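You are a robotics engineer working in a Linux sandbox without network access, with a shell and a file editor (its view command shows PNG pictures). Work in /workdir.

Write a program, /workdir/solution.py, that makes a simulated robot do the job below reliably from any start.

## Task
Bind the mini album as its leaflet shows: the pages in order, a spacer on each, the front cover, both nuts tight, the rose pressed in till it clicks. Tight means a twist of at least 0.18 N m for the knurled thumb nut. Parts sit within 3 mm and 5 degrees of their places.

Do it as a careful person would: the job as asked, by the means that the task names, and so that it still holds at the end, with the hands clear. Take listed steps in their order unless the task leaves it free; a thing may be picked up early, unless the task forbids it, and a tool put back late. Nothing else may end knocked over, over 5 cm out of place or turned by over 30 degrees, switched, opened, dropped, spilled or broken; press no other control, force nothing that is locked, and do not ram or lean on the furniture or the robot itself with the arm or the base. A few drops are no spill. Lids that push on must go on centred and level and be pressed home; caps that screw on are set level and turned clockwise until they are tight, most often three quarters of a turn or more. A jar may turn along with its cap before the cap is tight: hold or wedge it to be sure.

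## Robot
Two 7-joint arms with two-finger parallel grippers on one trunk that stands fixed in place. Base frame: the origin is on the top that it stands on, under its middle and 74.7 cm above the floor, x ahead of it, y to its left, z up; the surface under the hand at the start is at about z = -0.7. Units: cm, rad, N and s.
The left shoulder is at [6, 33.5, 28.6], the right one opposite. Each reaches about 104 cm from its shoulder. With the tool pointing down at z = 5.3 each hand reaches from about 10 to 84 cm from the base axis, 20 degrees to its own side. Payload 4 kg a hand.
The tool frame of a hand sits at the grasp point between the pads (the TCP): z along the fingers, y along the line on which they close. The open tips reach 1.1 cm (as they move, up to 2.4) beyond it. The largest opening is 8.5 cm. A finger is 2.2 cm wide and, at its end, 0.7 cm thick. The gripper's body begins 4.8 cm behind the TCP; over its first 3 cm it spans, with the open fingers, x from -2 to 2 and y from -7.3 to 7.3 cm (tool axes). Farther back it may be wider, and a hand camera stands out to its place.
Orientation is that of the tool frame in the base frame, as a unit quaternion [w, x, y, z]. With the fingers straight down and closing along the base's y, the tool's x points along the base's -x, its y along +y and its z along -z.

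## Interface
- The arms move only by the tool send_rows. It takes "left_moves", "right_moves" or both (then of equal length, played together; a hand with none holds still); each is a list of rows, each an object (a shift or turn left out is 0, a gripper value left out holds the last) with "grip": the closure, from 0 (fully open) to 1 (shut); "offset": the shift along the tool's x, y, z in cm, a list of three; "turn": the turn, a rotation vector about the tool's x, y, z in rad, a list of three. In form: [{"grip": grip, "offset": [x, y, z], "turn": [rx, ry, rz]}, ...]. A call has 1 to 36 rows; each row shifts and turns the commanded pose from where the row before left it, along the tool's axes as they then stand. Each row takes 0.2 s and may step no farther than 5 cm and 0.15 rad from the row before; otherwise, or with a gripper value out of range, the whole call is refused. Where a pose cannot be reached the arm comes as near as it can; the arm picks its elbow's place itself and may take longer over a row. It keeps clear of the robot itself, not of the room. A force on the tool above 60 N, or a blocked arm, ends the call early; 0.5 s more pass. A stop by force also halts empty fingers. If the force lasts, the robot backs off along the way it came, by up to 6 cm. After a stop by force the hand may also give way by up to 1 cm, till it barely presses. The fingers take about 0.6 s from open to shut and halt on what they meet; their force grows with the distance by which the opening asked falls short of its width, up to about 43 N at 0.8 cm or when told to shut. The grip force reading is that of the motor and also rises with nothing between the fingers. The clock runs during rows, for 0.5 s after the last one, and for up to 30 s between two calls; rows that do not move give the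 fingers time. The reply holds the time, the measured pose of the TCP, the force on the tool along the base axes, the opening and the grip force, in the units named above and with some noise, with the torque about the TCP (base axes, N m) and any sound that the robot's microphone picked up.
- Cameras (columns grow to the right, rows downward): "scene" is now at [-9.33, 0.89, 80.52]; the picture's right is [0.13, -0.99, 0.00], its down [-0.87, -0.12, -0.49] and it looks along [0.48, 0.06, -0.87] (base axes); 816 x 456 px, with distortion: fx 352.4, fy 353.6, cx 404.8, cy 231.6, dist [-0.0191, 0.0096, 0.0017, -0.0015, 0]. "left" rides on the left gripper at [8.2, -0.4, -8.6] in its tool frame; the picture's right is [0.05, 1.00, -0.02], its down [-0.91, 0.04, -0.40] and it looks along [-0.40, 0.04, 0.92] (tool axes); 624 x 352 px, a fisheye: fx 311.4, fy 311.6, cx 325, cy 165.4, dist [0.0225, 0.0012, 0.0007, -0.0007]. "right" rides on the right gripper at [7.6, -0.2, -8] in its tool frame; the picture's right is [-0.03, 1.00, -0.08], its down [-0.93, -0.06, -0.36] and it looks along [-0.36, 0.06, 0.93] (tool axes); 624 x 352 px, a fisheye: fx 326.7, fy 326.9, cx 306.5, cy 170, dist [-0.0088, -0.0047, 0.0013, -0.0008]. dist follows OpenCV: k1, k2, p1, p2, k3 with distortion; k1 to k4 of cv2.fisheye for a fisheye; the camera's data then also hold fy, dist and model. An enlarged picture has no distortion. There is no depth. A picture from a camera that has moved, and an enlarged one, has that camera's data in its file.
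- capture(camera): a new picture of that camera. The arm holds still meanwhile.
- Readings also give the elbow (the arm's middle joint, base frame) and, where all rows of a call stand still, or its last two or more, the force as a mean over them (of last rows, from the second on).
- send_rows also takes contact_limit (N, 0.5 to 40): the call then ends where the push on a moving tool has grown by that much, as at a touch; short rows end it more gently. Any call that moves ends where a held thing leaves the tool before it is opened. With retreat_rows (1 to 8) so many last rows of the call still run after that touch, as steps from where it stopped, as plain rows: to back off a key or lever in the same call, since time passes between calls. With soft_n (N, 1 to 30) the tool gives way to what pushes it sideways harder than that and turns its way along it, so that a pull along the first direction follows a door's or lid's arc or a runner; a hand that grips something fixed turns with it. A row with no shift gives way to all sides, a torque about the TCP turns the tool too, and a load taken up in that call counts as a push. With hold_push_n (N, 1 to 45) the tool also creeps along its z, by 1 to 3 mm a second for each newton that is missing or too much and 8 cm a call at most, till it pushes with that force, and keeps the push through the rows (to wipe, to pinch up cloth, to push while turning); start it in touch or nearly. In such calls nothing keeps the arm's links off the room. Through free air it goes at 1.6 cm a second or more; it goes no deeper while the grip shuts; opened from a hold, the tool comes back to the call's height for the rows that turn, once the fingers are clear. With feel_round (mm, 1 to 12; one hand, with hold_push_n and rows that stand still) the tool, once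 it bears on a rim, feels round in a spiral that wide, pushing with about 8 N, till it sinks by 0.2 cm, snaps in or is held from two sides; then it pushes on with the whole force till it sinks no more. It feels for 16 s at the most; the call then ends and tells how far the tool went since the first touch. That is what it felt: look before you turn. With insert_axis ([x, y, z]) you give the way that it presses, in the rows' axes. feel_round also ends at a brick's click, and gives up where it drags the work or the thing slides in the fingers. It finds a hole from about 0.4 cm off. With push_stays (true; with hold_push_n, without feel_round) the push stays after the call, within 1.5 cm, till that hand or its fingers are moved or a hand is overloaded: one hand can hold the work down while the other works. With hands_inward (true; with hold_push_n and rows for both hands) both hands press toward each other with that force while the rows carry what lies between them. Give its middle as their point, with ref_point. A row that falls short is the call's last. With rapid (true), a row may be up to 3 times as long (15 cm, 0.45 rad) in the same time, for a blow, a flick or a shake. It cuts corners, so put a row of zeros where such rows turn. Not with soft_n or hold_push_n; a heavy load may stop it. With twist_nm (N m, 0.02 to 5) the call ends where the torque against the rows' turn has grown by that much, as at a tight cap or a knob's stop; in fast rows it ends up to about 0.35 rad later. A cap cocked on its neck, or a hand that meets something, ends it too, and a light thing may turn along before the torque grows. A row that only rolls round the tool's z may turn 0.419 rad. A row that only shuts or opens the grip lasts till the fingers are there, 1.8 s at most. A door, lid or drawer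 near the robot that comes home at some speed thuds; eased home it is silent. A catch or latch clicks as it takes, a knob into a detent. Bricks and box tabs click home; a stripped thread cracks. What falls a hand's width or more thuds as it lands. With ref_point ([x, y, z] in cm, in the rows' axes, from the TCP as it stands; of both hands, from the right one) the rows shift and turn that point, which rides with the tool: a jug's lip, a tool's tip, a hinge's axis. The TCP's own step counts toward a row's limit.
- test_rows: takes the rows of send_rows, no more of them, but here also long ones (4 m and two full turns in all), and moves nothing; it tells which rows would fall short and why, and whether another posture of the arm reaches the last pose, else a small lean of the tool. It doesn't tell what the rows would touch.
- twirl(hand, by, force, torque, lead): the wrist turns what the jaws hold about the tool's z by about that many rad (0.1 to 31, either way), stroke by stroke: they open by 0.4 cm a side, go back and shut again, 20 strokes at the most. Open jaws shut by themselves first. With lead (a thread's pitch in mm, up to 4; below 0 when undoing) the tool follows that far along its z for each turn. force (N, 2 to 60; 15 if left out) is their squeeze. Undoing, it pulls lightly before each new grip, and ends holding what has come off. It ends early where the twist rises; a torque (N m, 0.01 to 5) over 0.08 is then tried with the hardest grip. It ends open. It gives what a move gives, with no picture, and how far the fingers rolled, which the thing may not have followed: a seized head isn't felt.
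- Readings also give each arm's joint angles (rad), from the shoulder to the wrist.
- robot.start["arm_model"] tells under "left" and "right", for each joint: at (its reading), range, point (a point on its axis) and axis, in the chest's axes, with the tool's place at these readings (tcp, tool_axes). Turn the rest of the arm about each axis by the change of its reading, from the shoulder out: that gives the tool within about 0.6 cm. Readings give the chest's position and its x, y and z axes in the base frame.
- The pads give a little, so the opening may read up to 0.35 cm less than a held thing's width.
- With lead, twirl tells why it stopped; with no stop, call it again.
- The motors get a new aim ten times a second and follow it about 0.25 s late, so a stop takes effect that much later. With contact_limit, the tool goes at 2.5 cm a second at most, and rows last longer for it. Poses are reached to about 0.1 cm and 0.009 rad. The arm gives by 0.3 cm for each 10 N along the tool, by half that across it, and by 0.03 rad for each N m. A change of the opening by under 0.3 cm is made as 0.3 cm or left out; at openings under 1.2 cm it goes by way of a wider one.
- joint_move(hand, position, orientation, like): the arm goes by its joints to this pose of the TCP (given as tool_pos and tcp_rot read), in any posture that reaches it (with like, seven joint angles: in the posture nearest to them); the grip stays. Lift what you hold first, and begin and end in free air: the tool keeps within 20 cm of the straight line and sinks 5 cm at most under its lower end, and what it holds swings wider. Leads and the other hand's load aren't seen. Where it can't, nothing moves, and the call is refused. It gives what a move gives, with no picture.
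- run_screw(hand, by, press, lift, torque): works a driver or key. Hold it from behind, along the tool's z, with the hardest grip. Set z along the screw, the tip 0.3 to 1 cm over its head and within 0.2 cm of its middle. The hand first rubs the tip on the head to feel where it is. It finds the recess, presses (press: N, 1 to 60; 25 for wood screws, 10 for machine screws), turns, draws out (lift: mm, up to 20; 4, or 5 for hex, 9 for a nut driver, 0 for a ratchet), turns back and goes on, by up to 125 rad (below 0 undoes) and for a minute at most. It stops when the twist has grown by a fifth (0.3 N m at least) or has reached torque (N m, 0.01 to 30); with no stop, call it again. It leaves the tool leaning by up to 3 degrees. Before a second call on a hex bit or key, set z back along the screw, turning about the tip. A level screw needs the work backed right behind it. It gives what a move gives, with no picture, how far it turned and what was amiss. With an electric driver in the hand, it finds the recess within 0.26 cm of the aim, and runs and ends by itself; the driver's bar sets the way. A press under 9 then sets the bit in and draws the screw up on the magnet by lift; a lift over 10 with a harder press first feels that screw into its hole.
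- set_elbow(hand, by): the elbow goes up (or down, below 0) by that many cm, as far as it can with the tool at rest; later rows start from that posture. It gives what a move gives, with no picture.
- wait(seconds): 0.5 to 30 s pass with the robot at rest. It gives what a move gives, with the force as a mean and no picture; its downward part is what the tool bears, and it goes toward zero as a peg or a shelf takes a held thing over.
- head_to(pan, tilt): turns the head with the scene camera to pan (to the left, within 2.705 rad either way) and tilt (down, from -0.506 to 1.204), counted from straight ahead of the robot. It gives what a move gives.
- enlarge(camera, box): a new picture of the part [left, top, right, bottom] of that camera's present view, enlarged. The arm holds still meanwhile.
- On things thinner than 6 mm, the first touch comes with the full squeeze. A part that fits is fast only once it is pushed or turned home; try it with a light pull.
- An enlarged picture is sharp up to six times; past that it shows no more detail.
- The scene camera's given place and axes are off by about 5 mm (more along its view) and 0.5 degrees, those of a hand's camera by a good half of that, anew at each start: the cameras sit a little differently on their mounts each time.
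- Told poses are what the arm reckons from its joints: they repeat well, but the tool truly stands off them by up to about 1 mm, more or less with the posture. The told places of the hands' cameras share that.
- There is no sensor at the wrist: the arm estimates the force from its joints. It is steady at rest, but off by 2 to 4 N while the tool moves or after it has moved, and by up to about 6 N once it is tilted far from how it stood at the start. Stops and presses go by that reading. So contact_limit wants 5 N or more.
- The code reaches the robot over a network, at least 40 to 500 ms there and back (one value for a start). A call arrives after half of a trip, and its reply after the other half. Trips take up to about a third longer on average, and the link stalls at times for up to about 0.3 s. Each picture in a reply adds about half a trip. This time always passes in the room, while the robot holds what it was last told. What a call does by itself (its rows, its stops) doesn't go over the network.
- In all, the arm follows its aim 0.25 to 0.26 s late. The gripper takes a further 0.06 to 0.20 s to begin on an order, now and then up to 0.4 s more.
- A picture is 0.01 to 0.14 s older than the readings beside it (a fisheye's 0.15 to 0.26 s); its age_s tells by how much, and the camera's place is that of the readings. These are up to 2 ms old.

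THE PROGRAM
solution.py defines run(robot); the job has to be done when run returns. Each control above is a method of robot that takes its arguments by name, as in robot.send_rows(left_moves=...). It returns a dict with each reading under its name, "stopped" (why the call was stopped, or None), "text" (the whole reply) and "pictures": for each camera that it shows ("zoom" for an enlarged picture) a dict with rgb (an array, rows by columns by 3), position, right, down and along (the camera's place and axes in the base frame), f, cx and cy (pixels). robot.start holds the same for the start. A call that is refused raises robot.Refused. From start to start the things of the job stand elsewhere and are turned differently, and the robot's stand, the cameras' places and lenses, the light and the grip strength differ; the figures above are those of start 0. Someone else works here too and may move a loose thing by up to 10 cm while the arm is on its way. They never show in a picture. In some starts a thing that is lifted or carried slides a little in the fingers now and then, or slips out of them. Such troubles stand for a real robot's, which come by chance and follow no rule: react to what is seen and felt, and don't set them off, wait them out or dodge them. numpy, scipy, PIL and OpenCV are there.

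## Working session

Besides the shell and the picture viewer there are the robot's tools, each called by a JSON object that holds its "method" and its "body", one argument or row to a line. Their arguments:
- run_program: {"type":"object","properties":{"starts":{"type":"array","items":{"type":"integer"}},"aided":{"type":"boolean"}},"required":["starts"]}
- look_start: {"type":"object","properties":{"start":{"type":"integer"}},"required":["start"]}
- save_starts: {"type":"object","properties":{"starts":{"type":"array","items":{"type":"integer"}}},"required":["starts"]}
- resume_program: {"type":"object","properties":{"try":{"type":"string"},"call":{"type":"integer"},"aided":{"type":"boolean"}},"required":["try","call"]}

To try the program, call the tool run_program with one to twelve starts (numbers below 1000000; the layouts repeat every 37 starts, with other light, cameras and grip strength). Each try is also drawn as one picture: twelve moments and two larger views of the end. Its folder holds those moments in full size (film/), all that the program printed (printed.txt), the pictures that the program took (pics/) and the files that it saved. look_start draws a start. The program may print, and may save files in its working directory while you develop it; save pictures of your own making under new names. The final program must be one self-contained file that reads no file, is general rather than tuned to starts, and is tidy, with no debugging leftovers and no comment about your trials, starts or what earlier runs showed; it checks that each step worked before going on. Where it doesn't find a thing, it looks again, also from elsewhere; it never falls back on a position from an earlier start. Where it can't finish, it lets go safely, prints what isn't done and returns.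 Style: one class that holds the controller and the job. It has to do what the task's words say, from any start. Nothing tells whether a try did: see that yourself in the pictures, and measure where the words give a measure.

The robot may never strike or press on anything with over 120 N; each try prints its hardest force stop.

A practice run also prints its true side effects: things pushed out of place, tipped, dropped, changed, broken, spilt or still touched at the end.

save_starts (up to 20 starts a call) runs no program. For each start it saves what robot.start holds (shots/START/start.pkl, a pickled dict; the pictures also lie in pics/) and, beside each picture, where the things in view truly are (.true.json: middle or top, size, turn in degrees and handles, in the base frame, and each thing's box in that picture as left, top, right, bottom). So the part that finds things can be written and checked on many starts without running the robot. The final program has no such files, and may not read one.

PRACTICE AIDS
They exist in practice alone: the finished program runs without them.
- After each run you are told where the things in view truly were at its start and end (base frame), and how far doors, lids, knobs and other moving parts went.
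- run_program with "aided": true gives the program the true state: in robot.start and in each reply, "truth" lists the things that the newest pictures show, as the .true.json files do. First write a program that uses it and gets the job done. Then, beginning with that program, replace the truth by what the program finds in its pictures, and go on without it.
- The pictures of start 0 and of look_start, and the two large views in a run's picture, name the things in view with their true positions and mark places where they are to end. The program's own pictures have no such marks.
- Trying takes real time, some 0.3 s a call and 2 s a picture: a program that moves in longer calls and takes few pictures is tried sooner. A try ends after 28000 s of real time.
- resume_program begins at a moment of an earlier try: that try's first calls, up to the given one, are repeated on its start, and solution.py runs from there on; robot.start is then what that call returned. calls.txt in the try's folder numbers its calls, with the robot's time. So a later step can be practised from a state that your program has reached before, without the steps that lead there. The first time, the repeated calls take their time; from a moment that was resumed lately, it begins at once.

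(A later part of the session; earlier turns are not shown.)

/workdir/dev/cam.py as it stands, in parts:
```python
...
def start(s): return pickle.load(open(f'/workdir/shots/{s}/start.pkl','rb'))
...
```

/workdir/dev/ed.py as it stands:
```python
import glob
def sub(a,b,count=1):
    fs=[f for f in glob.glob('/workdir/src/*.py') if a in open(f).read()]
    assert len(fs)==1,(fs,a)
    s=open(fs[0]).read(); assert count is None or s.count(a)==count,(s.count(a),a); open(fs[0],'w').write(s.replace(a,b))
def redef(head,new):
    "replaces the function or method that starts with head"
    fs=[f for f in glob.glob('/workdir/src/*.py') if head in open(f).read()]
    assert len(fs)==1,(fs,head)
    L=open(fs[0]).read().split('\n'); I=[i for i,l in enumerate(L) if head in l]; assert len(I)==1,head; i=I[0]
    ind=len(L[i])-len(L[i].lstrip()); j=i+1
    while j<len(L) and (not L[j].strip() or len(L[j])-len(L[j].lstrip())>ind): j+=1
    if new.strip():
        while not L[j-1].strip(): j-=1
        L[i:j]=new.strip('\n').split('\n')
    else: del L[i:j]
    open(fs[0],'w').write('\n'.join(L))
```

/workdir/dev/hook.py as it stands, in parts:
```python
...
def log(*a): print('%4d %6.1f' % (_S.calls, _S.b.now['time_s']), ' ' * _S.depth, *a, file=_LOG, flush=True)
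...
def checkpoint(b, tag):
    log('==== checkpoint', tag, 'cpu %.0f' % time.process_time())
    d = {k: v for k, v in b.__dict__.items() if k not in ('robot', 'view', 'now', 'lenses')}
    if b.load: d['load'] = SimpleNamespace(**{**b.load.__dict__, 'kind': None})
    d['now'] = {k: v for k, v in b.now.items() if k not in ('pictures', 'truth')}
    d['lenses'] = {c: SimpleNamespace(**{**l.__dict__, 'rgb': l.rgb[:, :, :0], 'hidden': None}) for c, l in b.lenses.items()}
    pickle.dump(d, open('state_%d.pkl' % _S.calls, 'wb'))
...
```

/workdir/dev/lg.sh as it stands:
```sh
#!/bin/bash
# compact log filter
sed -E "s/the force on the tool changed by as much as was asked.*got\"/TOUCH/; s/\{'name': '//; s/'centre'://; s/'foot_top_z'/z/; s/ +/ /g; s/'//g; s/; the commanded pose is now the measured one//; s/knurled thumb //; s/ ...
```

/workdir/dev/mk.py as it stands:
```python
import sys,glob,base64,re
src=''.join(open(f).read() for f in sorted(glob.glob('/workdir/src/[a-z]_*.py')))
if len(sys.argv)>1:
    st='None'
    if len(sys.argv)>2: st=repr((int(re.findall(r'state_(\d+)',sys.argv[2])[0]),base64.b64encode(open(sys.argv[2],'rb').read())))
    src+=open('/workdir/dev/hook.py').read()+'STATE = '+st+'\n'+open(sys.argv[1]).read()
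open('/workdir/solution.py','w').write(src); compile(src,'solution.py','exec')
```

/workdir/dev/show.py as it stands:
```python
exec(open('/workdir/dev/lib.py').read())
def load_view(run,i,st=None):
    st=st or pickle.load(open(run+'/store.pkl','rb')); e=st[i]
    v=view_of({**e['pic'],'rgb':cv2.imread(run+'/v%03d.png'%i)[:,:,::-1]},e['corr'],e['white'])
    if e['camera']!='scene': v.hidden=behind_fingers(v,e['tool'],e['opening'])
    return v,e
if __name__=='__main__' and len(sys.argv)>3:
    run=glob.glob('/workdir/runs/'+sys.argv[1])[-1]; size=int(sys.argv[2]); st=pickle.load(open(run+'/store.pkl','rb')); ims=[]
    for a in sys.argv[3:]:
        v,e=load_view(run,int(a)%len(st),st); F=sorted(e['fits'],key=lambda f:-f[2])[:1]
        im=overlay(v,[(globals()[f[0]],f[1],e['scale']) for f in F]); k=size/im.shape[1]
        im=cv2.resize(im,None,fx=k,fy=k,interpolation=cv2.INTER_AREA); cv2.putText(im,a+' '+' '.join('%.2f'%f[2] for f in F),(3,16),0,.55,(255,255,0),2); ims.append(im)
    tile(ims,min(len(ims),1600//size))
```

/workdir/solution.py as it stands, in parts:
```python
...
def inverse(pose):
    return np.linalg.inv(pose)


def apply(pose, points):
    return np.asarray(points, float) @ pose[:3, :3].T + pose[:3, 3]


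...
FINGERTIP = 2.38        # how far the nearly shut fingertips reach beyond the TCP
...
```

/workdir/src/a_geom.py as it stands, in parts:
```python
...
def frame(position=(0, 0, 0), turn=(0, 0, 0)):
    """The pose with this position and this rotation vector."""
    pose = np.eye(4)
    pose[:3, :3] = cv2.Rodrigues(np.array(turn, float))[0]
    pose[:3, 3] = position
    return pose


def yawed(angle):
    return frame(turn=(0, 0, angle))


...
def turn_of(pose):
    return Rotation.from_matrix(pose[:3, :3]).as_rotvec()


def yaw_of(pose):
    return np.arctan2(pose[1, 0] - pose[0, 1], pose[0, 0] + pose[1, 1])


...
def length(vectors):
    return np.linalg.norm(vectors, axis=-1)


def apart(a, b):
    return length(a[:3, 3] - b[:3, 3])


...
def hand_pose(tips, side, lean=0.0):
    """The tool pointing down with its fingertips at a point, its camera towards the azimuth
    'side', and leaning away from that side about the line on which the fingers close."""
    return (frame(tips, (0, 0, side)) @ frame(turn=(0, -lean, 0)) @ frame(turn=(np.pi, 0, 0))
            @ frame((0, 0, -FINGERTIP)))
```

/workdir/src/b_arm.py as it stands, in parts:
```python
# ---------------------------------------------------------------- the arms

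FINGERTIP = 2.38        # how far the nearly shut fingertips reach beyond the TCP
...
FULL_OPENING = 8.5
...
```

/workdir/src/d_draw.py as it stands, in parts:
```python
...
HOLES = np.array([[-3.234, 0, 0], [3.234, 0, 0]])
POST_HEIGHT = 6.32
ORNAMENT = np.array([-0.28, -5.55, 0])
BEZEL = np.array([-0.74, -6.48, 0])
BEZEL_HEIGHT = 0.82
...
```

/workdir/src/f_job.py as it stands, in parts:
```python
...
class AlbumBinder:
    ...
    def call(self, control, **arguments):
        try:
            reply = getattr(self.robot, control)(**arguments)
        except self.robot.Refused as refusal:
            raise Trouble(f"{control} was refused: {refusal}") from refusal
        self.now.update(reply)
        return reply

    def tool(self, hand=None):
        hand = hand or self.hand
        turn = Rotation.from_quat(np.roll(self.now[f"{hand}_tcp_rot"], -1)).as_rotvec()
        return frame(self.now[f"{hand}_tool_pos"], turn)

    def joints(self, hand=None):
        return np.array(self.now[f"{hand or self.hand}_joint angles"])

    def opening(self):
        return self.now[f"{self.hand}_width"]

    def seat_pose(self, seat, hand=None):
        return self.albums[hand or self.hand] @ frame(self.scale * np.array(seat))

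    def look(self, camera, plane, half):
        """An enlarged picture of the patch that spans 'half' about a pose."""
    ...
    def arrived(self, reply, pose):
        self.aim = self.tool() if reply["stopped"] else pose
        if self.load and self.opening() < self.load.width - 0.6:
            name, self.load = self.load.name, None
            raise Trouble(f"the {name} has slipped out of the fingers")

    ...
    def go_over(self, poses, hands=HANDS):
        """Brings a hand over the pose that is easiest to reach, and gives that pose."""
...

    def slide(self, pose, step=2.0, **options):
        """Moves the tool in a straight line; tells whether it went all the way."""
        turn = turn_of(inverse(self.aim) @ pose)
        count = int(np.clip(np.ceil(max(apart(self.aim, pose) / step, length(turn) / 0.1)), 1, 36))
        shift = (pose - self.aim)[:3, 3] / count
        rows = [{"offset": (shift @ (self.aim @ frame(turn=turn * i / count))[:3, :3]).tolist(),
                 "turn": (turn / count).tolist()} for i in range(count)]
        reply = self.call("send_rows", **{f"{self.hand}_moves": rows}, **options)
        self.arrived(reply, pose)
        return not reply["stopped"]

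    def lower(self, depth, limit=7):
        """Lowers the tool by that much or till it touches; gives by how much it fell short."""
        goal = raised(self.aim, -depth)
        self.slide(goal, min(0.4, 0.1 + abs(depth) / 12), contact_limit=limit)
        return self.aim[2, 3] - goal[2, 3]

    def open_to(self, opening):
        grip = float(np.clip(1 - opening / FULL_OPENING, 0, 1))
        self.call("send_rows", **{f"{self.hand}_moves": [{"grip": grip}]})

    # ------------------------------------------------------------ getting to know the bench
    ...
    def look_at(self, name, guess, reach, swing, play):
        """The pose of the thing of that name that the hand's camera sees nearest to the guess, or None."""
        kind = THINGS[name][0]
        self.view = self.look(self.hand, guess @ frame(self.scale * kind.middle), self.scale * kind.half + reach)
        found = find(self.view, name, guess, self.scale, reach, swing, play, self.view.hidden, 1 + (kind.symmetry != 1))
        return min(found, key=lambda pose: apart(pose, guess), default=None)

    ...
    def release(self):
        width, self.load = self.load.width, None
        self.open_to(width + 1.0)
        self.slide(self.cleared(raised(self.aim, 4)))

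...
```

View /workdir/start0/pics/000_scene.png

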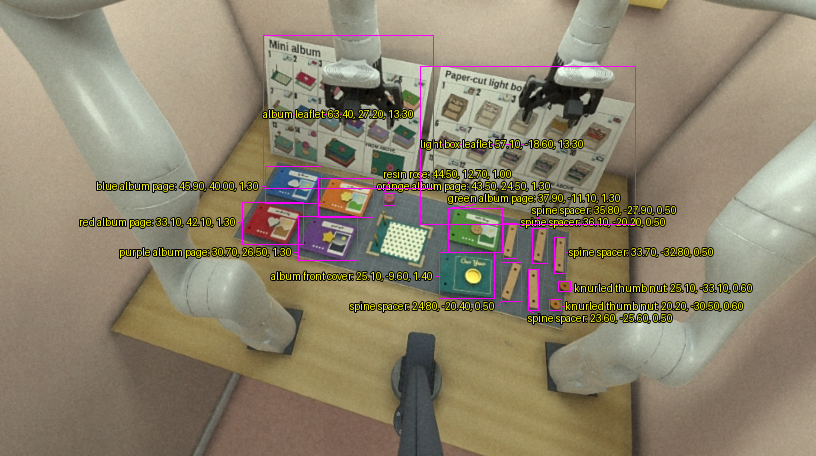

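```bash
cd /workdir && cat > dev/q.py <<'E'
exec(open('/workdir/dev/show.py').read().split("if __name__")[0])
st=pickle.load(open('runs/015_start3/store.pkl','rb'))
for e in st:
    A=e['albums']['right']
    print(e['call'], apply(inverse(A),apply(e['tool'],(0,0,FINGERTIP))), e['opening'], e['scale'], A[2,3], [(t['centre'],t['foot_top_z']) for t in e['truth'] if t['name'].startswith('knurl')])
E
python3 dev/q.py; python3 dev/show.py 015_start3 520 0 1 3 4 5 6; grep -n "^NUT" runs/015_start3/solution.py runs/013_start3/solution.py runs/014_start3/solution.py; head -5 runs/015_start3/calls.txt; cat runs/014_start3/log.txt | dev/lg.sh 200 | head -40
```

```text
482 [-3.228 -0.001  6.045] 2.32 1.0014269089171421 0.22514407979072615 [([35.5, -47.4, 0.5], [-0.1, 1.0]), ([27.6, -0.6, 6.6], [6.0, 7.1])]
527 [-3.301  0.012  6.085] 3.2 1.0014269089171421 0.22514407979072615 [([35.5, -47.4, 0.5], [-0.1, 1.0]), ([27.5, -0.6, 6.1], [5.6, 6.7])]
541 [-3.31   0.045  6.065] 3.24 1.0014269089171421 0.22514407979072615 [([35.5, -47.4, 0.5], [-0.1, 1.0]), ([27.5, -0.6, 6.1], [5.5, 6.7])]
556 [-3.301  0.034  6.075] 3.2 1.0014269089171421 0.22514407979072615 [([35.5, -47.4, 0.5], [-0.1, 1.0]), ([27.5, -0.5, 6.1], [5.5, 6.6])]
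571 [-3.32   0.032  6.115] 3.24 1.0014269089171421 0.22514407979072615 [([35.5, -47.4, 0.5], [-0.1, 1.0]), ([27.5, -0.6, 6.1], [5.5, 6.6])]
586 [-3.337  0.028  6.385] 3.2 1.0014269089171421 0.22514407979072615 [([35.4, -47.4, 0.5], [-0.1, 1.0]), ([27.6, -0.5, 6.0], [5.5, 6.6])]
601 [-3.354  0.051  6.355] 3.2 1.0014269089171421 0.22514407979072615 [([35.4, -47.4, 0.5], [-0.1, 1.0]), ([27.5, -0.5, 6.0], [5.5, 6.6])]
616 [-3.334  0.075  6.375] 3.2 1.0014269089171421 0.22514407979072615 [([35.4, -47.4, 0.5], [-0.1, 1.0]), ([27.5, -0.5, 6.0], [5.5, 6.6])]
631 [-3.35   0.037  6.375] 3.2 1.0014269089171421 0.22514407979072615 [([35.4, -47.4, 0.5], [-0.1, 1.0]), ([27.5, -0.6, 6.0], [5.5, 6.6])]
646 [-3.328  0.129  6.355] 3.2 1.0014269089171421 0.22514407979072615 [([35.4, -47.4, 0.5], [-0.1, 1.0]), ([27.6, -0.6, 6.0], [5.5, 6.6])]
runs/015_start3/solution.py:368:NUT = part_kind(draw_nut, (0, 0, 0), (1.24, 1.24), 1.11, (0, 0, -0.8), 2.4, 0, ring((0, 0, 0), 0.75, 10))
runs/013_start3/solution.py:368:NUT = part_kind(draw_nut, (0, 0, 0), (1.24, 1.24), 1.11, (0, 0, -0.8), 2.4, 0, ring((0, 0, 0), 0.75, 10))
runs/014_start3/solution.py:368:NUT = part_kind(draw_nut, (0, 0, 0), (1.24, 1.24), 1.11, (0, 0, -0.8), 2.4, 0, ring((0, 0, 0), 0.75, 10))
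1 2.4 s joint_move
2 5.9 s joint_move
3 7.2 s head_to
4 7.2 s capture
5 7.4 s enlarge
 482 629.9 look_at v0 nut [0.95, 0.19] [-0.05 0.04 0.02] [0.001 0.006 0. ] | album: [-3.28 0.03 6.77] [0.01 0.008 -0.003]
 482 629.9 truth cover, [31.6, -5.2, 5.8], yaw: -81.0, tilt: 2, z: [5.0, 6.6]}
 482 629.9 truth nut, [35.5, -47.4, 0.5], yaw: 44.0, tilt: 0, z: [-0.1, 1.0]}
 482 629.9 truth nut, [27.6, -0.6, 6.6], yaw: 76.0, tilt: 0, z: [6.0, 7.1]}
 482 629.9 sign -1.0 1.0 [-3.054 3.054]
 483 631.5 open q7 -1.64 q3 -0.00 w 3.2 F [-1.5, 0.5, 1.4] Tz 0.17 dp [0. 0. 0.]
 484 635.4 roll -4.13 q7 1.49 q3 -1.31 w 3.2 F [-1.4, 0.3, 1.7] Tz 0.17 dp [-0.01 -0.03 -0.01]
 485 636.4 shut 2.39 51.5 [-1.2, -0.1, 1.7]
 485 636.4 shut q7 1.49 q3 -1.30 w 2.39 F [-1.2, -0.1, 1.7] Tz 0.19 dp [-0.04 -0.02 -0.04]
 486 640.7 roll 5.00 q7 -1.52 q3 1.26 w 2.39 F [-2.2, -0.5, 3.2] Tz 0.14 dp [-0.01 -0.02 -0.08]
 487 641.7 open q7 -1.52 q3 1.25 w 3.15 F [-1.4, -0.5, 1.9] Tz 0.14 dp [0. -0.03 -0.08]
 488 646.1 roll -5.00 q7 1.55 q3 -1.21 w 3.15 F [-1.8, 0.7, 1.6] Tz 0.21 dp [-0.02 0.01 -0.12]
 489 647.3 shut 2.39 50.9 [-1.5, 0.9, 1.6]
 489 647.3 shut q7 1.55 q3 -1.21 w 2.39 F [-1.5, 0.9, 1.6] Tz 0.2 dp [-0.04 0.02 -0.15]
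 490 651.5 roll 5.00 q7 -1.52 q3 1.26 w 2.39 F [-1.1, 0.0, 1.9] Tz 0.15 dp [-0.05 0.04 -0.24]
 491 653.0 open q7 -1.52 q3 1.25 w 3.15 F [-1.1, -1.0, 0.9] Tz 0.23 dp [-0.03 0.04 -0.25]
 492 657.3 roll -5.00 q7 1.53 q3 -1.23 w 3.15 F [-0.9, -0.2, 1.0] Tz 0.24 dp [-0.02 0.02 -0.29]
 493 658.3 shut 2.39 51.2 [-1.1, -0.2, 2.0]
 493 658.3 shut q7 1.53 q3 -1.23 w 2.39 F [-1.1, -0.2, 2.0] Tz 0.23 dp [-0.04 0.04 -0.28]
 494 662.6 roll 5.00 q7 -1.56 q3 1.19 w 2.39 F [-1.7, -0.5, 2.5] Tz 0.11 dp [-0.06 0.01 -0.34]
 495 663.6 open q7 -1.57 q3 1.18 w 3.29 F [-0.9, -0.2, 0.6] Tz 0.12 dp [-0.06 0. -0.46]
 496 668.0 roll -5.00 q7 1.57 q3 -1.16 w 3.29 F [-1.1, 0.0, 1.0] Tz 0.24 dp [-0.05 0.04 -0.4 ]
 497 669.0 shut 2.39 50.6 [-0.1, -0.8, 2.5]
 497 669.0 shut q7 1.57 q3 -1.16 w 2.39 F [-0.1, -0.8, 2.5] Tz 0.22 dp [-0.04 0.01 -0.38]
 498 673.3 roll 5.00 q7 -1.49 q3 1.28 w 2.39 F [-2.8, 0.7, 3.4] Tz 0.17 dp [-0.07 0.04 -0.45]
 499 674.3 open q7 -1.50 q3 1.28 w 3.29 F [-1.3, -0.4, 1.4] Tz 0.13 dp [-0.02 -0.01 -0.56]
 500 678.5 roll -5.00 q7 1.55 q3 -1.19 w 3.29 F [-1.5, 0.3, 1.5] Tz 0.07 dp [0.04 0.03 -0.49]
 501 679.5 shut 2.39 51.2 [-2.0, 2.0, 0.7]
 501 679.5 shut q7 1.55 q3 -1.19 w 2.39 F [-2.0, 2.0, 0.7] Tz 0.07 dp [-0.04 -0.03 -0.51]
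 502 680.5 send_rows [stopped in row 2 (right hand): the torque grew by the amount asked] [-0.7, 1.0, 1.7]
 502 680.5 roll 5.00 q7 1.38 q3 -0.98 w 2.39 F [-0.7, 1.0, 1.7] Tz 0.12 dp [-0.07 -0.04 -0.52]
 503 681.5 open q7 1.39 q3 -0.98 w 3.24 F [-0.4, 0.0, 0.7] Tz 0.1 dp [-0.05 -0.04 -0.53]
 505 682.6 look_at v1 nut [] None | album: None
 505 682.6 truth cover, [31.5, -5.2, 5.8], yaw: -81.0, tilt: 2, z: [5.0, 6.6]}
 505 682.6 truth nut, [35.5, -47.4, 0.5], yaw: 44.0, tilt: 0, z: [-0.1, 1.0]}
 505 682.6 truth nut, [27.5, -0.6, 6.3], yaw: -9.0, tilt: 0, z: [5.7, 6.8]}
 506 683.7 roll -0.61 q7 1.74 q3 -1.37 w 3.24 F [-1.8, -0.7, 1.3] Tz 0.14 dp [-0.02 0.02 -0.53]
 507 684.6 roll 0.30 q7 1.55 q3 -1.19 w 3.24 F [-0.6, -0.9, 0.2] Tz 0.24 dp [-0.04 0.02 -0.57]
 507 684.6 ==== checkpoint snug cpu 1
 508 685.7 shut 2.37 50.8 [-0.5, -0.9, 0.6]
```

View /workdir/dev/a.png

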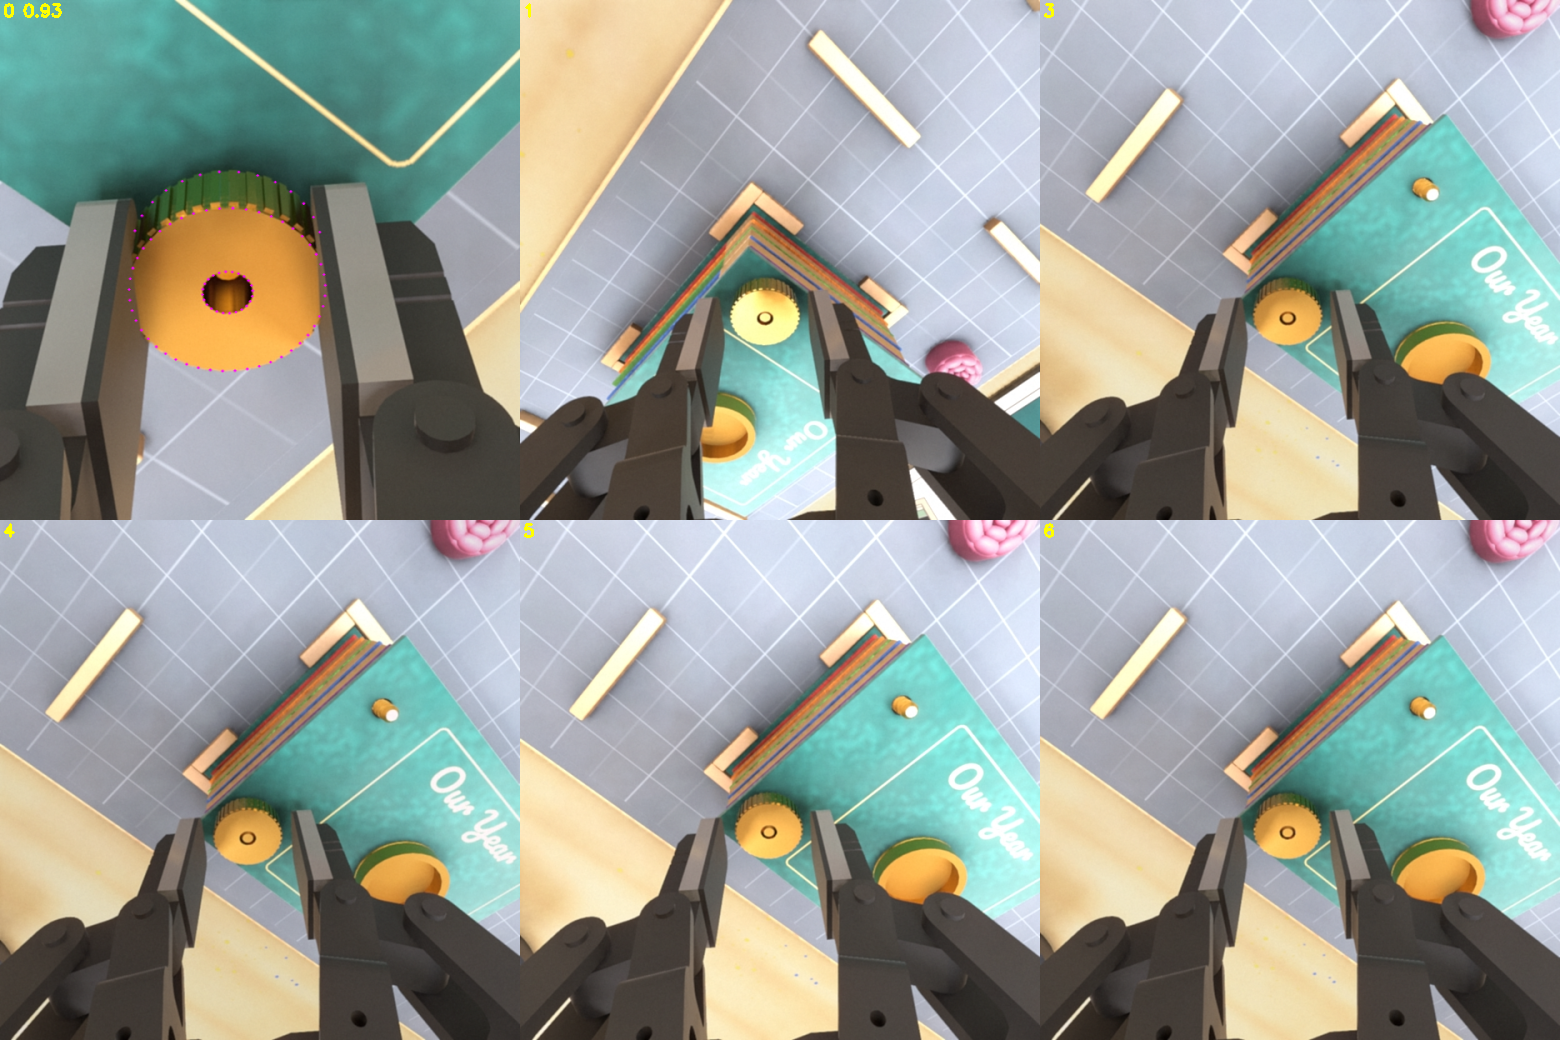

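```bash
cd /workdir && ls runs/013_start3/*.pkl && cat > dev/q.py <<'E'
exec(open('/workdir/dev/ed.py').read())
redef('    def slide(self','''
    def play(self, rows, **options):
        return self.call("send_rows", **{f"{self.hand}_moves": rows}, **options)

    def slide(self, pose, step=2.0, **options):
        """Moves the tool in a straight line; tells whether it went all the way."""
        turn = turn_of(inverse(self.aim) @ pose)
        count = int(np.clip(np.ceil(max(apart(self.aim, pose) / step, length(turn) / 0.1)), 1, 36))
        shift = (pose - self.aim)[:3, 3] / count
        shifts = [shift @ (self.aim @ frame(turn=turn * i / count))[:3, :3] for i in range(count)]
        reply = self.play(rows_of(shifts, [turn / count] * count), **options)
        self.arrived(reply, pose)
        return not reply["stopped"]

    def roll(self, angle, step, **options):
        """Turns the tool about its own axis, following the posts' thread; gives how far it turned."""
        count = int(np.ceil(abs(angle) / step))
        shift, turn = np.array([0, 0, angle * PITCH / (2 * np.pi)]), np.array([0, 0, angle])
        reply = self.play(rows_of([shift / count] * count, [turn / count] * count), **options)
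        if reply["stopped"]:
            angle = angle / 2 + yaw_of(inverse(self.aim @ yawed(angle / 2)) @ self.tool())
        self.arrived(reply, self.aim @ frame(shift, turn))
        return angle
''')
redef('    def open_to(self','''
    def open_to(self, opening):
        self.play([{"grip": float(np.clip(1 - opening / FULL_OPENING, 0, 1))}])
''')
sub('''# ---------------------------------------------------------------- the arms
''','''def rows_of(shifts, turns):
    """Rows in the controller's own steps, rounded so that no error adds up."""
    shifts, turns = (np.diff(np.cumsum(steps, 0).round(digits), axis=0, prepend=0).round(digits).tolist()
                     for steps, digits in ((shifts, 2), (turns, 3)))
    return [{"offset": shift, "turn": turn} for shift, turn in zip(shifts, turns)]


# ---------------------------------------------------------------- the arms
''')
sub('POST_HEIGHT = 6.32\n','POST_HEIGHT = 6.32\nPITCH = 0.08\n')
E
python3 dev/q.py; cat > dev/e2.py <<'E'
def experiment(b):
    h=b.hand
    def tz(): return b.now[h+'_ft_torque'][2]
    def st(tag): log(tag,'q7 %.2f q3 %.2f'%(b.joints()[6],b.joints()[2]),'w',b.opening(),b.now[h+'_grip_force'],'F',b.now[h+'_ft_force'],'Tz',tz(),'tips',np.round(apply(inverse(b.albums[h])@b.tool(),(0,0,FINGERTIP)),2))
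    def see(): b.look(h,b.seat_pose((HOLES[0][0],0,6.4)),3); log([(t['yaw'],t['foot_top_z'],t['tilt']) for t in b.now['truth'] if t['name'].startswith(('knurl','album front')) and t['centre'][2]>3])
    b.release()
    tips=b.seat_pose((HOLES[0][0],0,5.75))[:3,3]; to=tips-b.chains[h].points[1]; az=np.arctan2(to[1],to[0])
    b.go_over([hand_pose(tips,az)],[h]); nut=b.look_at('nut',b.seat_pose((HOLES[0][0],0,6.8)),1,0,(0.3,0.3,0.01,0.001))
    b.open_to(3.3); b.lower((b.aim-hand_pose(tips,az))[2,3]); st('down')
    for s in (0.5,1.0,2.0):
        T=[]
        for k in range(6): r=b.call('wait',seconds=s); T.append(tz())
        log('wait',s,T)
    log(r['text'])
    T=[]
    for k in range(6): r=b.play([{}]*3); T.append(tz())
    log('still',T)
    T=[]
    for k in range(6): r=b.play([{}]); T.append(tz())
    log('one',T)
    b.roll(-2.0,0.4); start=b.aim
    for k in range(12):
        b.open_to(2.2); a=b.roll(4.0,0.4,twist_nm=0.25); st('fore %.2f'%a)
        if a<3.99:
            T=[]
            for k in range(4): r=b.call('wait',seconds=0.5); T.append(tz())
            log(T)
        b.open_to(3.3)
        if a<3.99 or k>6: see()
        if a<3.99: break
        b.roll(-a,0.4)
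    b.roll(1-a,0.4); b.slide(start@yawed(1)); st('again')
    def mean():
        T=[]
        for k in range(4): r=b.call('wait',seconds=0.5); T.append(tz())
        return np.mean(T)
    log('open',mean()); b.open_to(0); log('shut',mean()); p0=b.tool()
    for k in range(30):
        b.roll(0.025,0.025); log('%.3f'%yaw_of(inverse(p0)@b.tool()),'%.2f'%mean(),b.opening(),b.now[h+'_ft_force'])
        if k%5==4: see()
    b.open_to(3.3); see()
E
python3 dev/mk.py dev/e2.py runs/013_start3/state_480.pkl
```

```text
runs/013_start3/state_126.pkl
runs/013_start3/state_159.pkl
runs/013_start3/state_192.pkl
runs/013_start3/state_229.pkl
runs/013_start3/state_262.pkl
runs/013_start3/state_307.pkl
runs/013_start3/state_351.pkl
runs/013_start3/state_384.pkl
runs/013_start3/state_417.pkl
runs/013_start3/state_453.pkl
runs/013_start3/state_480.pkl
runs/013_start3/state_492.pkl
runs/013_start3/state_494.pkl
runs/013_start3/state_521.pkl
runs/013_start3/state_536.pkl
runs/013_start3/state_538.pkl
runs/013_start3/state_59.pkl
runs/013_start3/state_601.pkl
runs/013_start3/state_617.pkl
runs/013_start3/state_93.pkl
runs/013_start3/store.pkl
```

{"method": "resume_program", "body": {
  "try": "013_start3",
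  "call": 480,
  "aided": true
}}

```text
start 3: the program ran to its end; ended at 943 s after 257 calls; force stops 0; side effects: the hand isn't clear of al front; picture: runs/016_start3/film.png
truly, at the start (base frame, cm): red album page middle [21.6, 27.5, 1.1], turned -81.0 degrees; spine spacer middle [44.5, -34.3, 0.3], turned 97.0 degrees; orange album page middle [36.9, 14.0, 1.1], turned -81.0 degrees; spine spacer middle [44.7, -39.0, 0.3], turned 92.0 degrees; green album page middle [42.7, -21.7, 1.1], turned -81.0 degrees; spine spacer middle [44.9, -44.2, 0.3], turned 98.0 degrees; blue album page middle [34.4, 29.6, 1.1], turned -81.0 degrees; spine spacer middle [31.7, -34.8, 0.3], turned 99.0 degrees; purple album page middle [24.1, 11.9, 1.1], turned -81.0 degrees; spine spacer middle [32.0, -39.7, 0.3], turned 104.0 degrees; album front cover middle [28.7, -24.5, 1.2], turned -71.0 degrees; knurled thumb nut middle [35.5, -47.4, 0.5], turned 44.0 degrees; knurled thumb nut middle [31.0, -45.7, 0.5], turned 77.0 degrees; resin rose middle [41.5, 3.0, 0.8], turned -81.0 degrees; album leaflet middle [54.6, 23.0, 12.9], turned -81.0 degrees; light box leaflet middle [63.3, -22.8, 12.9], turned -81.0 degrees
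truly, at the end (base frame, cm): red album page middle [31.7, -5.1, 0.7], turned -81.0 degrees; spine spacer middle [30.8, -0.1, 3.8], turned 99.0 degrees; orange album page middle [31.7, -5.2, 1.7], turned -81.0 degrees; spine spacer middle [30.9, -0.1, 2.8], turned 99.0 degrees; green album page middle [31.6, -5.2, 2.7], turned -81.0 degrees; spine spacer middle [30.8, -0.1, 4.8], turned 99.0 degrees; blue album page middle [31.7, -5.2, 3.6], turned -81.0 degrees; spine spacer middle [30.8, -0.1, 0.8], turned 99.0 degrees; purple album page middle [31.7, -5.2, 4.6], turned -81.0 degrees; spine spacer middle [30.9, -0.1, 1.8], turned 99.0 degrees; album front cover middle [31.6, -5.3, 5.8], turned -81.0 degrees; knurled thumb nut middle [35.5, -47.4, 0.5], turned 44.0 degrees; knurled thumb nut middle [27.6, -0.6, 6.1], turned 5.0 degrees; resin rose middle [41.6, 3.0, 0.8], turned -81.0 degrees; album back cover middle [31.6, -5.2, 3.3], turned -81.0 degrees; album work board middle [33.4, -4.9, -0.1], turned -81.0 degrees
```

```bash
cd /workdir; cat runs/016_start3/log.txt | dev/lg.sh 200
```

```text
 485 637.7 look_at v0 nut [0.89] [-0. -0.02 0.09] [-0.003 0.003 -0. ] | album: [-3.24 -0.02 6.9 ] [-0.003 0.003 -0. ]
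 487 641.0 lower 3.24 short 0.00 [-1.6, -0.5, 2.3] err [0.016 -0.004 0.017]
 487 641.0 down q7 -0.01 q3 -0.03 w 3.31 0.2 F [-1.6, -0.5, 2.3] Tz 0.17 tips [-3.22 -0.02 5.77]
 493 647.5 wait 0.5 [0.19, 0.19, 0.2, 0.18, 0.15, 0.17]
 499 657.0 wait 1.0 [0.18, 0.17, 0.18, 0.17, 0.19, 0.18]
 505 672.5 wait 2.0 [0.18, 0.17, 0.19, 0.19, 0.17, 0.18]
 505 672.5 time_s: 672.5
left_tool_pos: [40.99, 25.77, 50.21]
left_tcp_rot: [0.092, 0.407, 0.909, 0.02]
left_ft_force: [-0.2, -1.5, 1.6]
left_mean force: [-0.22, -1.43, 1.5]
left_ft_torque: [0.18, 0.09, 0.1]
left_width: 8.51
left_grip_force: 0.0
left_joint angles: [0.283, 0.0, 0.084, 1.248, -0.002, 1.705, -2.498]
left_elbow: [6.19, 33.51, 70.71]
right_tool_pos: [27.6, -0.59, 8.4]
right_tcp_rot: [0.001, 0.878, 0.479, 0.001]
right_ft_force: [-1.8, -0.5, 2.2]
right_mean force: [-1.76, -0.49, 2.2]
right_ft_torque: [0.03, -0.32, 0.18]
right_width: 3.31
right_grip_force: 0.0
right_joint angles: [0.962, 0.522, -0.028, 2.009, 0.03, 0.613, -0.012]
right_elbow: [18.41, -16.12, 65.11]
chest position: [-0.0, -0.02, 28.59]
chest axes: [[1.0, 0.0, 0.0], [0.0, 1.0, 0.0], [0.0, 0.0, 1.0]]
head pan, tilt: [-0.202, 1.115]
 511 679.6 still [0.18, 0.19, 0.18, 0.17, 0.16, 0.17]
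 517 684.3 one [0.17, 0.16, 0.18, 0.17, 0.16, 0.17]
 520 690.8 fore 4.00 q7 -0.94 q3 1.37 w 2.39 18.3 F [-1.7, 1.2, 0.7] Tz 0.19 tips [-3.25 0.05 5.75]
 524 699.7 fore 4.00 q7 -0.94 q3 1.37 w 2.28 3.5 F [-2.3, 0.4, 0.3] Tz 0.21 tips [-3.28 0.08 5.71]
 528 708.3 fore 4.00 q7 -0.95 q3 1.38 w 2.39 18.9 F [-1.3, -0.3, 1.1] Tz 0.2 tips [-3.27 0.11 5.8 ]
 532 717.2 fore 4.00 q7 -0.94 q3 1.37 w 2.39 18.4 F [-1.7, 1.1, 1.5] Tz 0.15 tips [-3.25 0.11 5.72]
 536 725.9 fore 4.00 q7 -0.94 q3 1.38 w 2.37 17.8 F [-0.9, -1.2, 1.3] Tz 0.19 tips [-3.31 0.1 5.73]
 540 734.5 fore 4.00 q7 -0.94 q3 1.38 w 2.39 18.5 F [-1.3, 0.3, 1.3] Tz 0.09 tips [-3.25 0.04 5.75]
 544 744.8 fore 4.00 q7 -0.94 q3 1.37 w 2.32 48.4 F [-0.5, -0.2, 1.2] Tz 0.14 tips [-3.25 -0. 5.78]
 548 753.5 fore 4.00 q7 -0.94 q3 1.37 w 2.37 18.2 F [-2.1, 1.3, 1.6] Tz 0.26 tips [-3.28 0.06 5.75]
 551 755.5 [(-81.0, [5.2, 6.5], 1), (78.0, [5.5, 6.7], 0)]
 554 761.3 send_rows [stopped in row 3 (right hand): the torque grew by the amount asked] [-0.2, -0.7, 2.8]
 554 761.3 fore 0.49 q7 0.65 q3 -1.06 w 2.39 18.1 F [-0.2, -0.7, 2.8] Tz 0.12 tips [-3.31 -0.02 5.79]
 558 765.8 [0.07, 0.08, 0.07, 0.08]
 561 768.1 [(-80.0, [5.2, 6.5], 1), (50.0, [5.5, 6.7], 0)]
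 563 770.0 again q7 0.42 q3 -0.72 w 3.31 0.1 F [-1.4, -0.6, 1.3] Tz 0.13 tips [-3.16 0.04 5.78]
 567 774.3 open 0.135
 568 775.3 shut 2.37 51.1 [-2.4, -1.3, 1.5]
 572 779.6 shut 0.14250000000000002
 577 784.8 0.021 0.14 2.37 [-0.7, -0.9, 1.8]
 582 789.9 0.045 0.17 2.37 [-0.7, 0.0, 1.7]
 587 795.0 0.071 0.18 2.37 [-1.0, 0.6, 1.7]
 592 800.1 0.095 0.16 2.37 [-1.3, -0.7, 1.6]
 597 805.2 0.121 0.12 2.37 [-1.4, 0.5, 0.8]
 599 806.3 [(-81.0, [5.1, 6.5], 1), (42.0, [5.5, 6.6], 0)]
 604 811.5 0.143 0.17 2.37 [-0.9, 0.3, 0.1]
 609 816.7 0.167 0.12 2.37 [-2.1, -0.7, 1.8]
 614 821.8 0.198 0.06 2.37 [-1.8, 0.3, 1.4]
 619 826.9 0.222 -0.00 2.37 [-2.2, 0.1, 1.6]
 624 832.0 0.248 -0.01 2.37 [-1.1, 0.4, 2.5]
 626 833.1 [(-81.0, [5.2, 6.5], 1), (35.0, [5.5, 6.6], 0)]
 631 838.4 0.269 -0.02 2.37 [-1.0, -0.7, 2.4]
 636 843.5 0.295 0.04 2.37 [-1.4, -0.8, 1.5]
 641 848.6 0.316 0.08 2.37 [-0.9, 0.0, 1.5]
 646 853.7 0.343 0.13 2.37 [-1.7, -0.1, 0.9]
 651 858.9 0.367 0.12 2.37 [-1.4, 0.5, 0.9]
 653 860.0 [(-81.0, [5.2, 6.5], 1), (27.0, [5.5, 6.6], 0)]
 658 865.2 0.392 0.14 2.37 [-1.3, -0.2, 1.8]
 663 870.3 0.418 0.18 2.37 [-1.2, 0.0, 1.4]
 668 875.4 0.443 0.18 2.37 [-0.9, -0.3, 1.5]
 673 880.5 0.472 0.12 2.37 [-1.5, -0.3, 1.8]
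 678 885.6 0.494 0.11 2.37 [-1.5, -0.5, 2.2]
 680 886.7 [(-81.0, [5.2, 6.5], 1), (20.0, [5.5, 6.6], 0)]
 685 891.9 0.521 0.12 2.37 [-1.8, -0.7, 2.1]
 690 897.0 0.542 0.16 2.37 [-2.0, -1.0, 2.2]
 695 902.2 0.569 0.19 2.37 [-1.4, -0.9, 2.0]
 700 907.3 0.592 0.22 2.37 [-3.7, -0.7, 1.6]
 705 912.5 0.619 0.21 2.37 [-1.0, -0.7, 1.5]
 707 913.5 [(-81.0, [5.2, 6.5], 1), (12.0, [5.5, 6.6], 0)]
 712 918.8 0.647 0.18 2.37 [-0.8, -0.2, 1.1]
 717 923.9 0.673 0.14 2.37 [-0.1, -0.4, 2.2]
 722 929.0 0.693 0.20 2.37 [-0.8, -0.8, 1.8]
 727 934.1 0.716 0.19 2.37 [-0.9, 0.2, 1.6]
 732 939.4 0.743 0.21 2.37 [-1.3, 0.0, 1.3]
 734 940.4 [(-81.0, [5.1, 6.5], 1), (5.0, [5.5, 6.6], 0)]
 737 942.6 [(-81.0, [5.1, 6.5], 1), (5.0, [5.5, 6.6], 0)]
```

```bash
cd /workdir; ls -l --time-style=full-iso runs/016_start3/ solution.py | awk '{print $7,$9}'; cat runs/016_start3/printed.txt | tail -5; nproc
```

```text
01:08:27.792739037 solution.py
 
 
 
00:00:00.000000000 calls.txt
01:39:03.831340390 film
00:00:00.000000000 film.png
01:38:44.491339575 log.txt
01:38:44.467720254 pics
01:09:10.379219558 printed.txt
01:09:10.059491859 solution.py
01:38:44.495339575 store.pkl
01:09:21.843265229 v000.png
01:16:17.099282744 v001.png
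01:17:24.195285574 v002.png
01:21:16.695295380 v003.png
01:24:41.415304015 v004.png
01:28:01.327312447 v005.png
01:31:18.123320748 v006.png
01:34:55.987329937 v007.png
01:38:36.535339239 v008.png
01:38:44.491339575 v009.png
2
```

```bash
cd /workdir && cat > dev/q.py <<'E'
exec(open('/workdir/dev/ed.py').read())
redef('    def roll(self','''
    def roll(self, opening, angle, step, **options):
        """Sets the fingers and turns the tool about its axis, following the thread; gives how far it turned."""
        count = int(np.ceil(abs(angle) / step))
        shift, turn = np.array([0, 0, angle * PITCH / (2 * np.pi)]), np.array([0, 0, angle])
        reply = self.play([grip_row(opening), *rows_of([shift / count] * count, [turn / count] * count)], **options)
        if reply["stopped"]:
            angle = angle / 2 + yaw_of(inverse(self.aim @ yawed(angle / 2)) @ self.tool())
        self.arrived(reply, self.aim @ frame(shift, turn))
        return angle
''')
redef('    def open_to(self','''
    def open_to(self, opening):
        self.play([grip_row(opening)])
''')
sub('''# ---------------------------------------------------------------- the arms
''','''def grip_row(opening):
    return {"grip": float(np.clip(1 - opening / FULL_OPENING, 0, 1))}


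# ---------------------------------------------------------------- the arms
''')
E
python3 dev/q.py; cat > dev/e2.py <<'E'
def experiment(b):
    h=b.hand
    def tz(): return b.now[h+'_ft_torque'][2]
    def st(tag): log(tag,'q7 %.2f q3 %.2f'%(b.joints()[6],b.joints()[2]),'w',b.opening(),b.now[h+'_grip_force'],'F',b.now[h+'_ft_force'],'Tz',tz(),'tips',np.round(apply(inverse(b.albums[h])@b.tool(),(0,0,FINGERTIP)),2),time.strftime('%M:%S'))
    def see(): b.look(h,b.seat_pose((HOLES[0][0],0,6.4)),3); log([(t['yaw'],t['foot_top_z'],t['tilt']) for t in b.now['truth'] if t['name'].startswith(('knurl','album front')) and t['centre'][2]>3])
    def held():
        t=tz(); b.open_to(3.3); log('held %.2f'%(t-tz())); return t-tz()
    b.release()
    tips=b.seat_pose((HOLES[0][0],0,5.75))[:3,3]; to=tips-b.chains[h].points[1]; az=np.arctan2(to[1],to[0])
    b.go_over([hand_pose(tips,az)],[h])
    b.open_to(3.3); b.lower((b.aim-hand_pose(tips,az))[2,3]); st('down')
    w=0
    for k in range(14):
        if w>1 or k==0: w+=b.roll(3.3,-2-w,0.4)
        a=b.roll(2.2,2-w,0.4,twist_nm=0.25); w+=a; st('fore %.2f'%a)
        if held()>0.1: break
    see()
    checkpoint(b,'snug')
    w+=b.roll(3.3,-1-w,0.4)
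    a=b.roll(0,0.5,0.03,twist_nm=0.28); st('slow %.3f'%a); held(); see()
    b.open_to(0); p0=b.tool(); st('shut')
    for k in range(20):
        b.play([{'turn':[0,0,0.03]}]); log('%.3f'%yaw_of(inverse(p0)@b.tool()),tz(),b.opening(),b.now[h+'_ft_force'])
        if k%7==6: see()
    held(); see(); b.aim=b.tool()
    a=b.roll(0,2,0.4); st('fast %.3f'%a); held(); see()
E
python3 dev/mk.py dev/e2.py runs/013_start3/state_480.pkl
```

```text
(no output)
```

{"method": "resume_program", "body": {
  "try": "013_start3",
  "call": 480,
  "aided": true
}}

```text
start 3: the program ran to its end; ended at 779 s after 82 calls; force stops 0; side effects: the hand isn't clear of al spacer0; picture: runs/017_start3/film.png
truly, at the start (base frame, cm): red album page middle [21.6, 27.5, 1.1], turned -81.0 degrees; spine spacer middle [44.5, -34.3, 0.3], turned 97.0 degrees; orange album page middle [36.9, 14.0, 1.1], turned -81.0 degrees; spine spacer middle [44.7, -39.0, 0.3], turned 92.0 degrees; green album page middle [42.7, -21.7, 1.1], turned -81.0 degrees; spine spacer middle [44.9, -44.2, 0.3], turned 98.0 degrees; blue album page middle [34.4, 29.6, 1.1], turned -81.0 degrees; spine spacer middle [31.7, -34.8, 0.3], turned 99.0 degrees; purple album page middle [24.1, 11.9, 1.1], turned -81.0 degrees; spine spacer middle [32.0, -39.7, 0.3], turned 104.0 degrees; album front cover middle [28.7, -24.5, 1.2], turned -71.0 degrees; knurled thumb nut middle [35.5, -47.4, 0.5], turned 44.0 degrees; knurled thumb nut middle [31.0, -45.7, 0.5], turned 77.0 degrees; resin rose middle [41.5, 3.0, 0.8], turned -81.0 degrees; album leaflet middle [54.6, 23.0, 12.9], turned -81.0 degrees; light box leaflet middle [63.3, -22.8, 12.9], turned -81.0 degrees
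truly, at the end (base frame, cm): red album page middle [31.7, -5.2, 0.7], turned -81.0 degrees; spine spacer middle [30.8, -0.1, 3.8], turned 99.0 degrees; orange album page middle [31.6, -5.2, 1.7], turned -81.0 degrees; spine spacer middle [30.8, -0.1, 2.8], turned 99.0 degrees; green album page middle [31.6, -5.2, 2.7], turned -81.0 degrees; blue album page middle [31.7, -5.2, 3.6], turned -81.0 degrees; spine spacer middle [30.8, -0.1, 0.8], turned 99.0 degrees; purple album page middle [31.7, -5.2, 4.6], turned -81.0 degrees; spine spacer middle [30.9, -0.1, 1.8], turned 99.0 degrees; album front cover middle [31.6, -5.2, 5.8], turned -81.0 degrees; knurled thumb nut middle [35.4, -47.4, 0.5], turned 44.0 degrees; knurled thumb nut middle [27.6, -0.6, 6.0], turned -133.0 degrees; resin rose middle [41.5, 3.0, 0.8], turned -81.0 degrees; album back cover middle [31.6, -5.2, 3.3], turned -81.0 degrees; album work board middle [33.4, -4.9, -0.1], turned -81.0 degrees; album leaflet middle [54.6, 23.0, 12.9], turned -81.0 degrees
```

```bash
cd /workdir; cat runs/017_start3/log.txt | dev/lg.sh 200
```

```text
 485 639.8 lower 3.24 short 0.00 [-1.0, -0.8, 0.9] err [0.026 0.006 -0.003]
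 485 639.8 down q7 -0.01 q3 -0.03 w 3.31 0.0 F [-1.0, -0.8, 0.9] Tz 0.16 tips [-3.21 -0.01 5.75] 41:05
 487 646.4 fore 4.00 q7 -0.94 q3 1.37 w 2.39 17.7 F [-2.1, 0.4, 1.0] Tz 0.16 tips [-3.28 0.03 5.66] 41:39
 488 648.1 held -0.01
 490 658.6 fore 4.00 q7 -0.93 q3 1.37 w 2.28 4.3 F [-0.5, 0.0, -0.4] Tz 0.2 tips [-3.27 -0.04 5.66] 42:34
 491 659.6 held 0.02
 493 667.7 fore 4.00 q7 -0.95 q3 1.37 w 2.39 18.7 F [-1.0, -0.3, 1.2] Tz 0.18 tips [-3.3 0.07 5.77] 43:12
 494 668.7 held 0.04
 496 676.6 fore 4.00 q7 -0.94 q3 1.37 w 2.39 18.8 F [-2.0, 2.9, 1.5] Tz 0.23 tips [-3.3 0.04 5.7 ] 43:53
 497 678.3 held 0.04
 499 684.3 send_rows [stopped in row 7 (right hand): the held thing left the tool] [-0.2, 0.0, 0.1]
 499 684.3 fore 2.32 q7 -0.12 q3 0.22 w 2.37 18.9 F [-0.2, 0.0, 0.1] Tz 0.26 tips [-3.29 0.04 5.76] 44:18
 500 685.3 held -0.01
 501 687.4 fore 1.68 q7 -0.94 q3 1.37 w 2.37 18.1 F [-1.3, -1.2, 1.8] Tz 0.23 tips [-3.31 0.09 5.75] 44:38
 502 688.4 held 0.02
 504 697.4 fore 4.00 q7 -0.94 q3 1.37 w 2.39 18.5 F [-1.8, 0.6, 1.2] Tz 0.14 tips [-3.32 0.09 5.74] 45:59
 505 698.6 held -0.02
 507 706.8 fore 4.00 q7 -0.94 q3 1.37 w 2.32 3.4 F [-1.7, -0.9, 0.5] Tz 0.16 tips [-3.27 0.04 5.75] 47:18
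 508 707.9 held 0.01
 510 716.3 fore 4.00 q7 -0.94 q3 1.37 w 2.37 18.0 F [0.0, -0.6, 2.5] Tz 0.12 tips [-3.31 0.11 5.7 ] 48:22
 511 717.3 held 0.05
 513 723.6 send_rows [stopped in row 5 (right hand): the torque grew by the amount asked] [-1.6, 0.0, 2.3]
 513 723.6 fore 1.26 q7 0.30 q3 -0.53 w 2.39 18.6 F [-1.6, 0.0, 2.3] Tz 0.18 tips [-3.33 -0.01 5.76] 48:59
 514 724.8 held 0.00
 515 728.8 fore 2.74 q7 -0.92 q3 1.40 w 2.32 15.0 F [-2.7, 1.3, 1.7] Tz 0.26 tips [-3.32 0.08 5.78] 49:51
 516 729.8 held 0.01
 518 735.1 send_rows [stopped in row 3 (right hand): the torque grew by the amount asked] [-1.8, -0.4, 2.7]
 518 735.1 fore 0.40 q7 0.72 q3 -1.09 w 2.39 18.3 F [-1.8, -0.4, 2.7] Tz 0.2 tips [-3.39 0.13 5.77] 50:11
 519 736.0 held 0.01
 520 738.7 send_rows [stopped in row 6 (right hand): the torque grew by the amount asked] [-0.9, -0.7, 2.1]
 520 738.7 fore 1.40 q7 0.12 q3 -0.12 w 2.39 18.0 F [-0.9, -0.7, 2.1] Tz 0.28 tips [-3.32 0.03 5.69] 50:36
 521 739.7 held -0.02
 522 742.9 fore 2.20 q7 -1.25 q3 0.91 w 2.32 16.1 F [-1.1, 0.0, 2.8] Tz 0.25 tips [-3.3 0.12 5.75] 51:08
 523 743.8 held 0.10
 525 744.9 [(-81.0, [5.1, 6.5], 2), (-132.0, [5.5, 6.6], 0)]
 525 744.9 ==== checkpoint snug cpu 1
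 527 749.6 send_rows [stopped in row 3 (right hand): the torque grew by the amount asked] [-0.6, -0.9, 1.2]
 527 749.6 slow 0.007 q7 0.26 q3 -0.90 w 2.37 51.0 F [-0.6, -0.9, 1.2] Tz 0.24 tips [-3.3 0.15 5.68] 51:25
 528 750.8 held 0.04
 530 751.9 [(-81.0, [5.1, 6.5], 1), (-132.0, [5.5, 6.6], 0)]
 531 753.2 shut 2.37 50.2 [-0.4, -1.1, 1.2]
 531 753.2 shut q7 0.26 q3 -0.90 w 2.37 50.2 F [-0.4, -1.1, 1.2] Tz 0.2 tips [-3.3 0.15 5.68] 51:38
 532 754.0 0.010 0.59 2.37 [0.4, -0.7, 2.4]
 533 754.8 0.032 0.85 2.37 [-0.4, 0.4, 2.3]
 534 755.6 0.063 0.84 2.37 [0.3, 1.9, 1.9]
 535 756.4 0.099 0.74 2.39 [-0.7, 0.9, 2.4]
 536 757.1 0.125 0.83 2.39 [-0.3, 0.8, 1.4]
 537 758.0 0.158 0.89 2.39 [-1.9, 0.9, 1.7]
 538 758.8 0.186 0.81 2.39 [-1.2, 0.4, 1.7]
 540 759.8 [(-81.0, [5.0, 6.5], 1), (-133.0, [5.5, 6.6], 0)]
 541 760.8 0.219 0.71 2.39 [-0.8, 0.5, 1.5]
 542 761.6 0.253 0.61 2.39 [0.0, 0.8, 1.4]
 543 762.4 0.284 0.56 2.39 [0.0, 0.6, 1.5]
 544 763.4 0.313 0.6 2.39 [0.0, -0.2, 2.3]
 545 764.2 0.345 0.52 2.39 [-0.7, 0.7, 2.5]
 546 765.0 0.376 0.48 2.37 [-1.1, 1.9, 2.2]
 547 765.8 0.407 0.42 2.37 [1.1, -0.3, 1.6]
 549 766.8 [(-81.0, [5.0, 6.5], 2), (-133.0, [5.5, 6.6], 0)]
 550 767.8 0.434 0.37 2.37 [-0.6, 1.6, 0.6]
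 551 768.5 0.470 0.37 2.32 [-1.4, -0.1, 0.2]
 552 769.3 0.496 0.47 2.32 [-1.6, -0.2, 1.3]
 553 770.1 0.523 0.57 2.28 [-0.5, -0.2, 1.0]
 554 770.9 0.550 0.77 2.28 [1.1, 1.0, 2.2]
 555 771.8 0.576 0.89 2.32 [2.6, 1.2, 2.7]
 556 772.7 held 0.67
 558 773.8 [(-81.0, [5.1, 6.5], 1), (-133.0, [5.5, 6.6], 0)]
 559 776.5 fast 2.000 q7 -1.02 q3 0.67 w 2.37 50.6 F [-2.4, 0.0, 2.5] Tz 0.8 tips [-3.35 0.18 5.7 ] 54:36
 560 777.5 held 0.69
 562 778.6 [(-81.0, [5.1, 6.5], 1), (-133.0, [5.5, 6.6], 0)]
```

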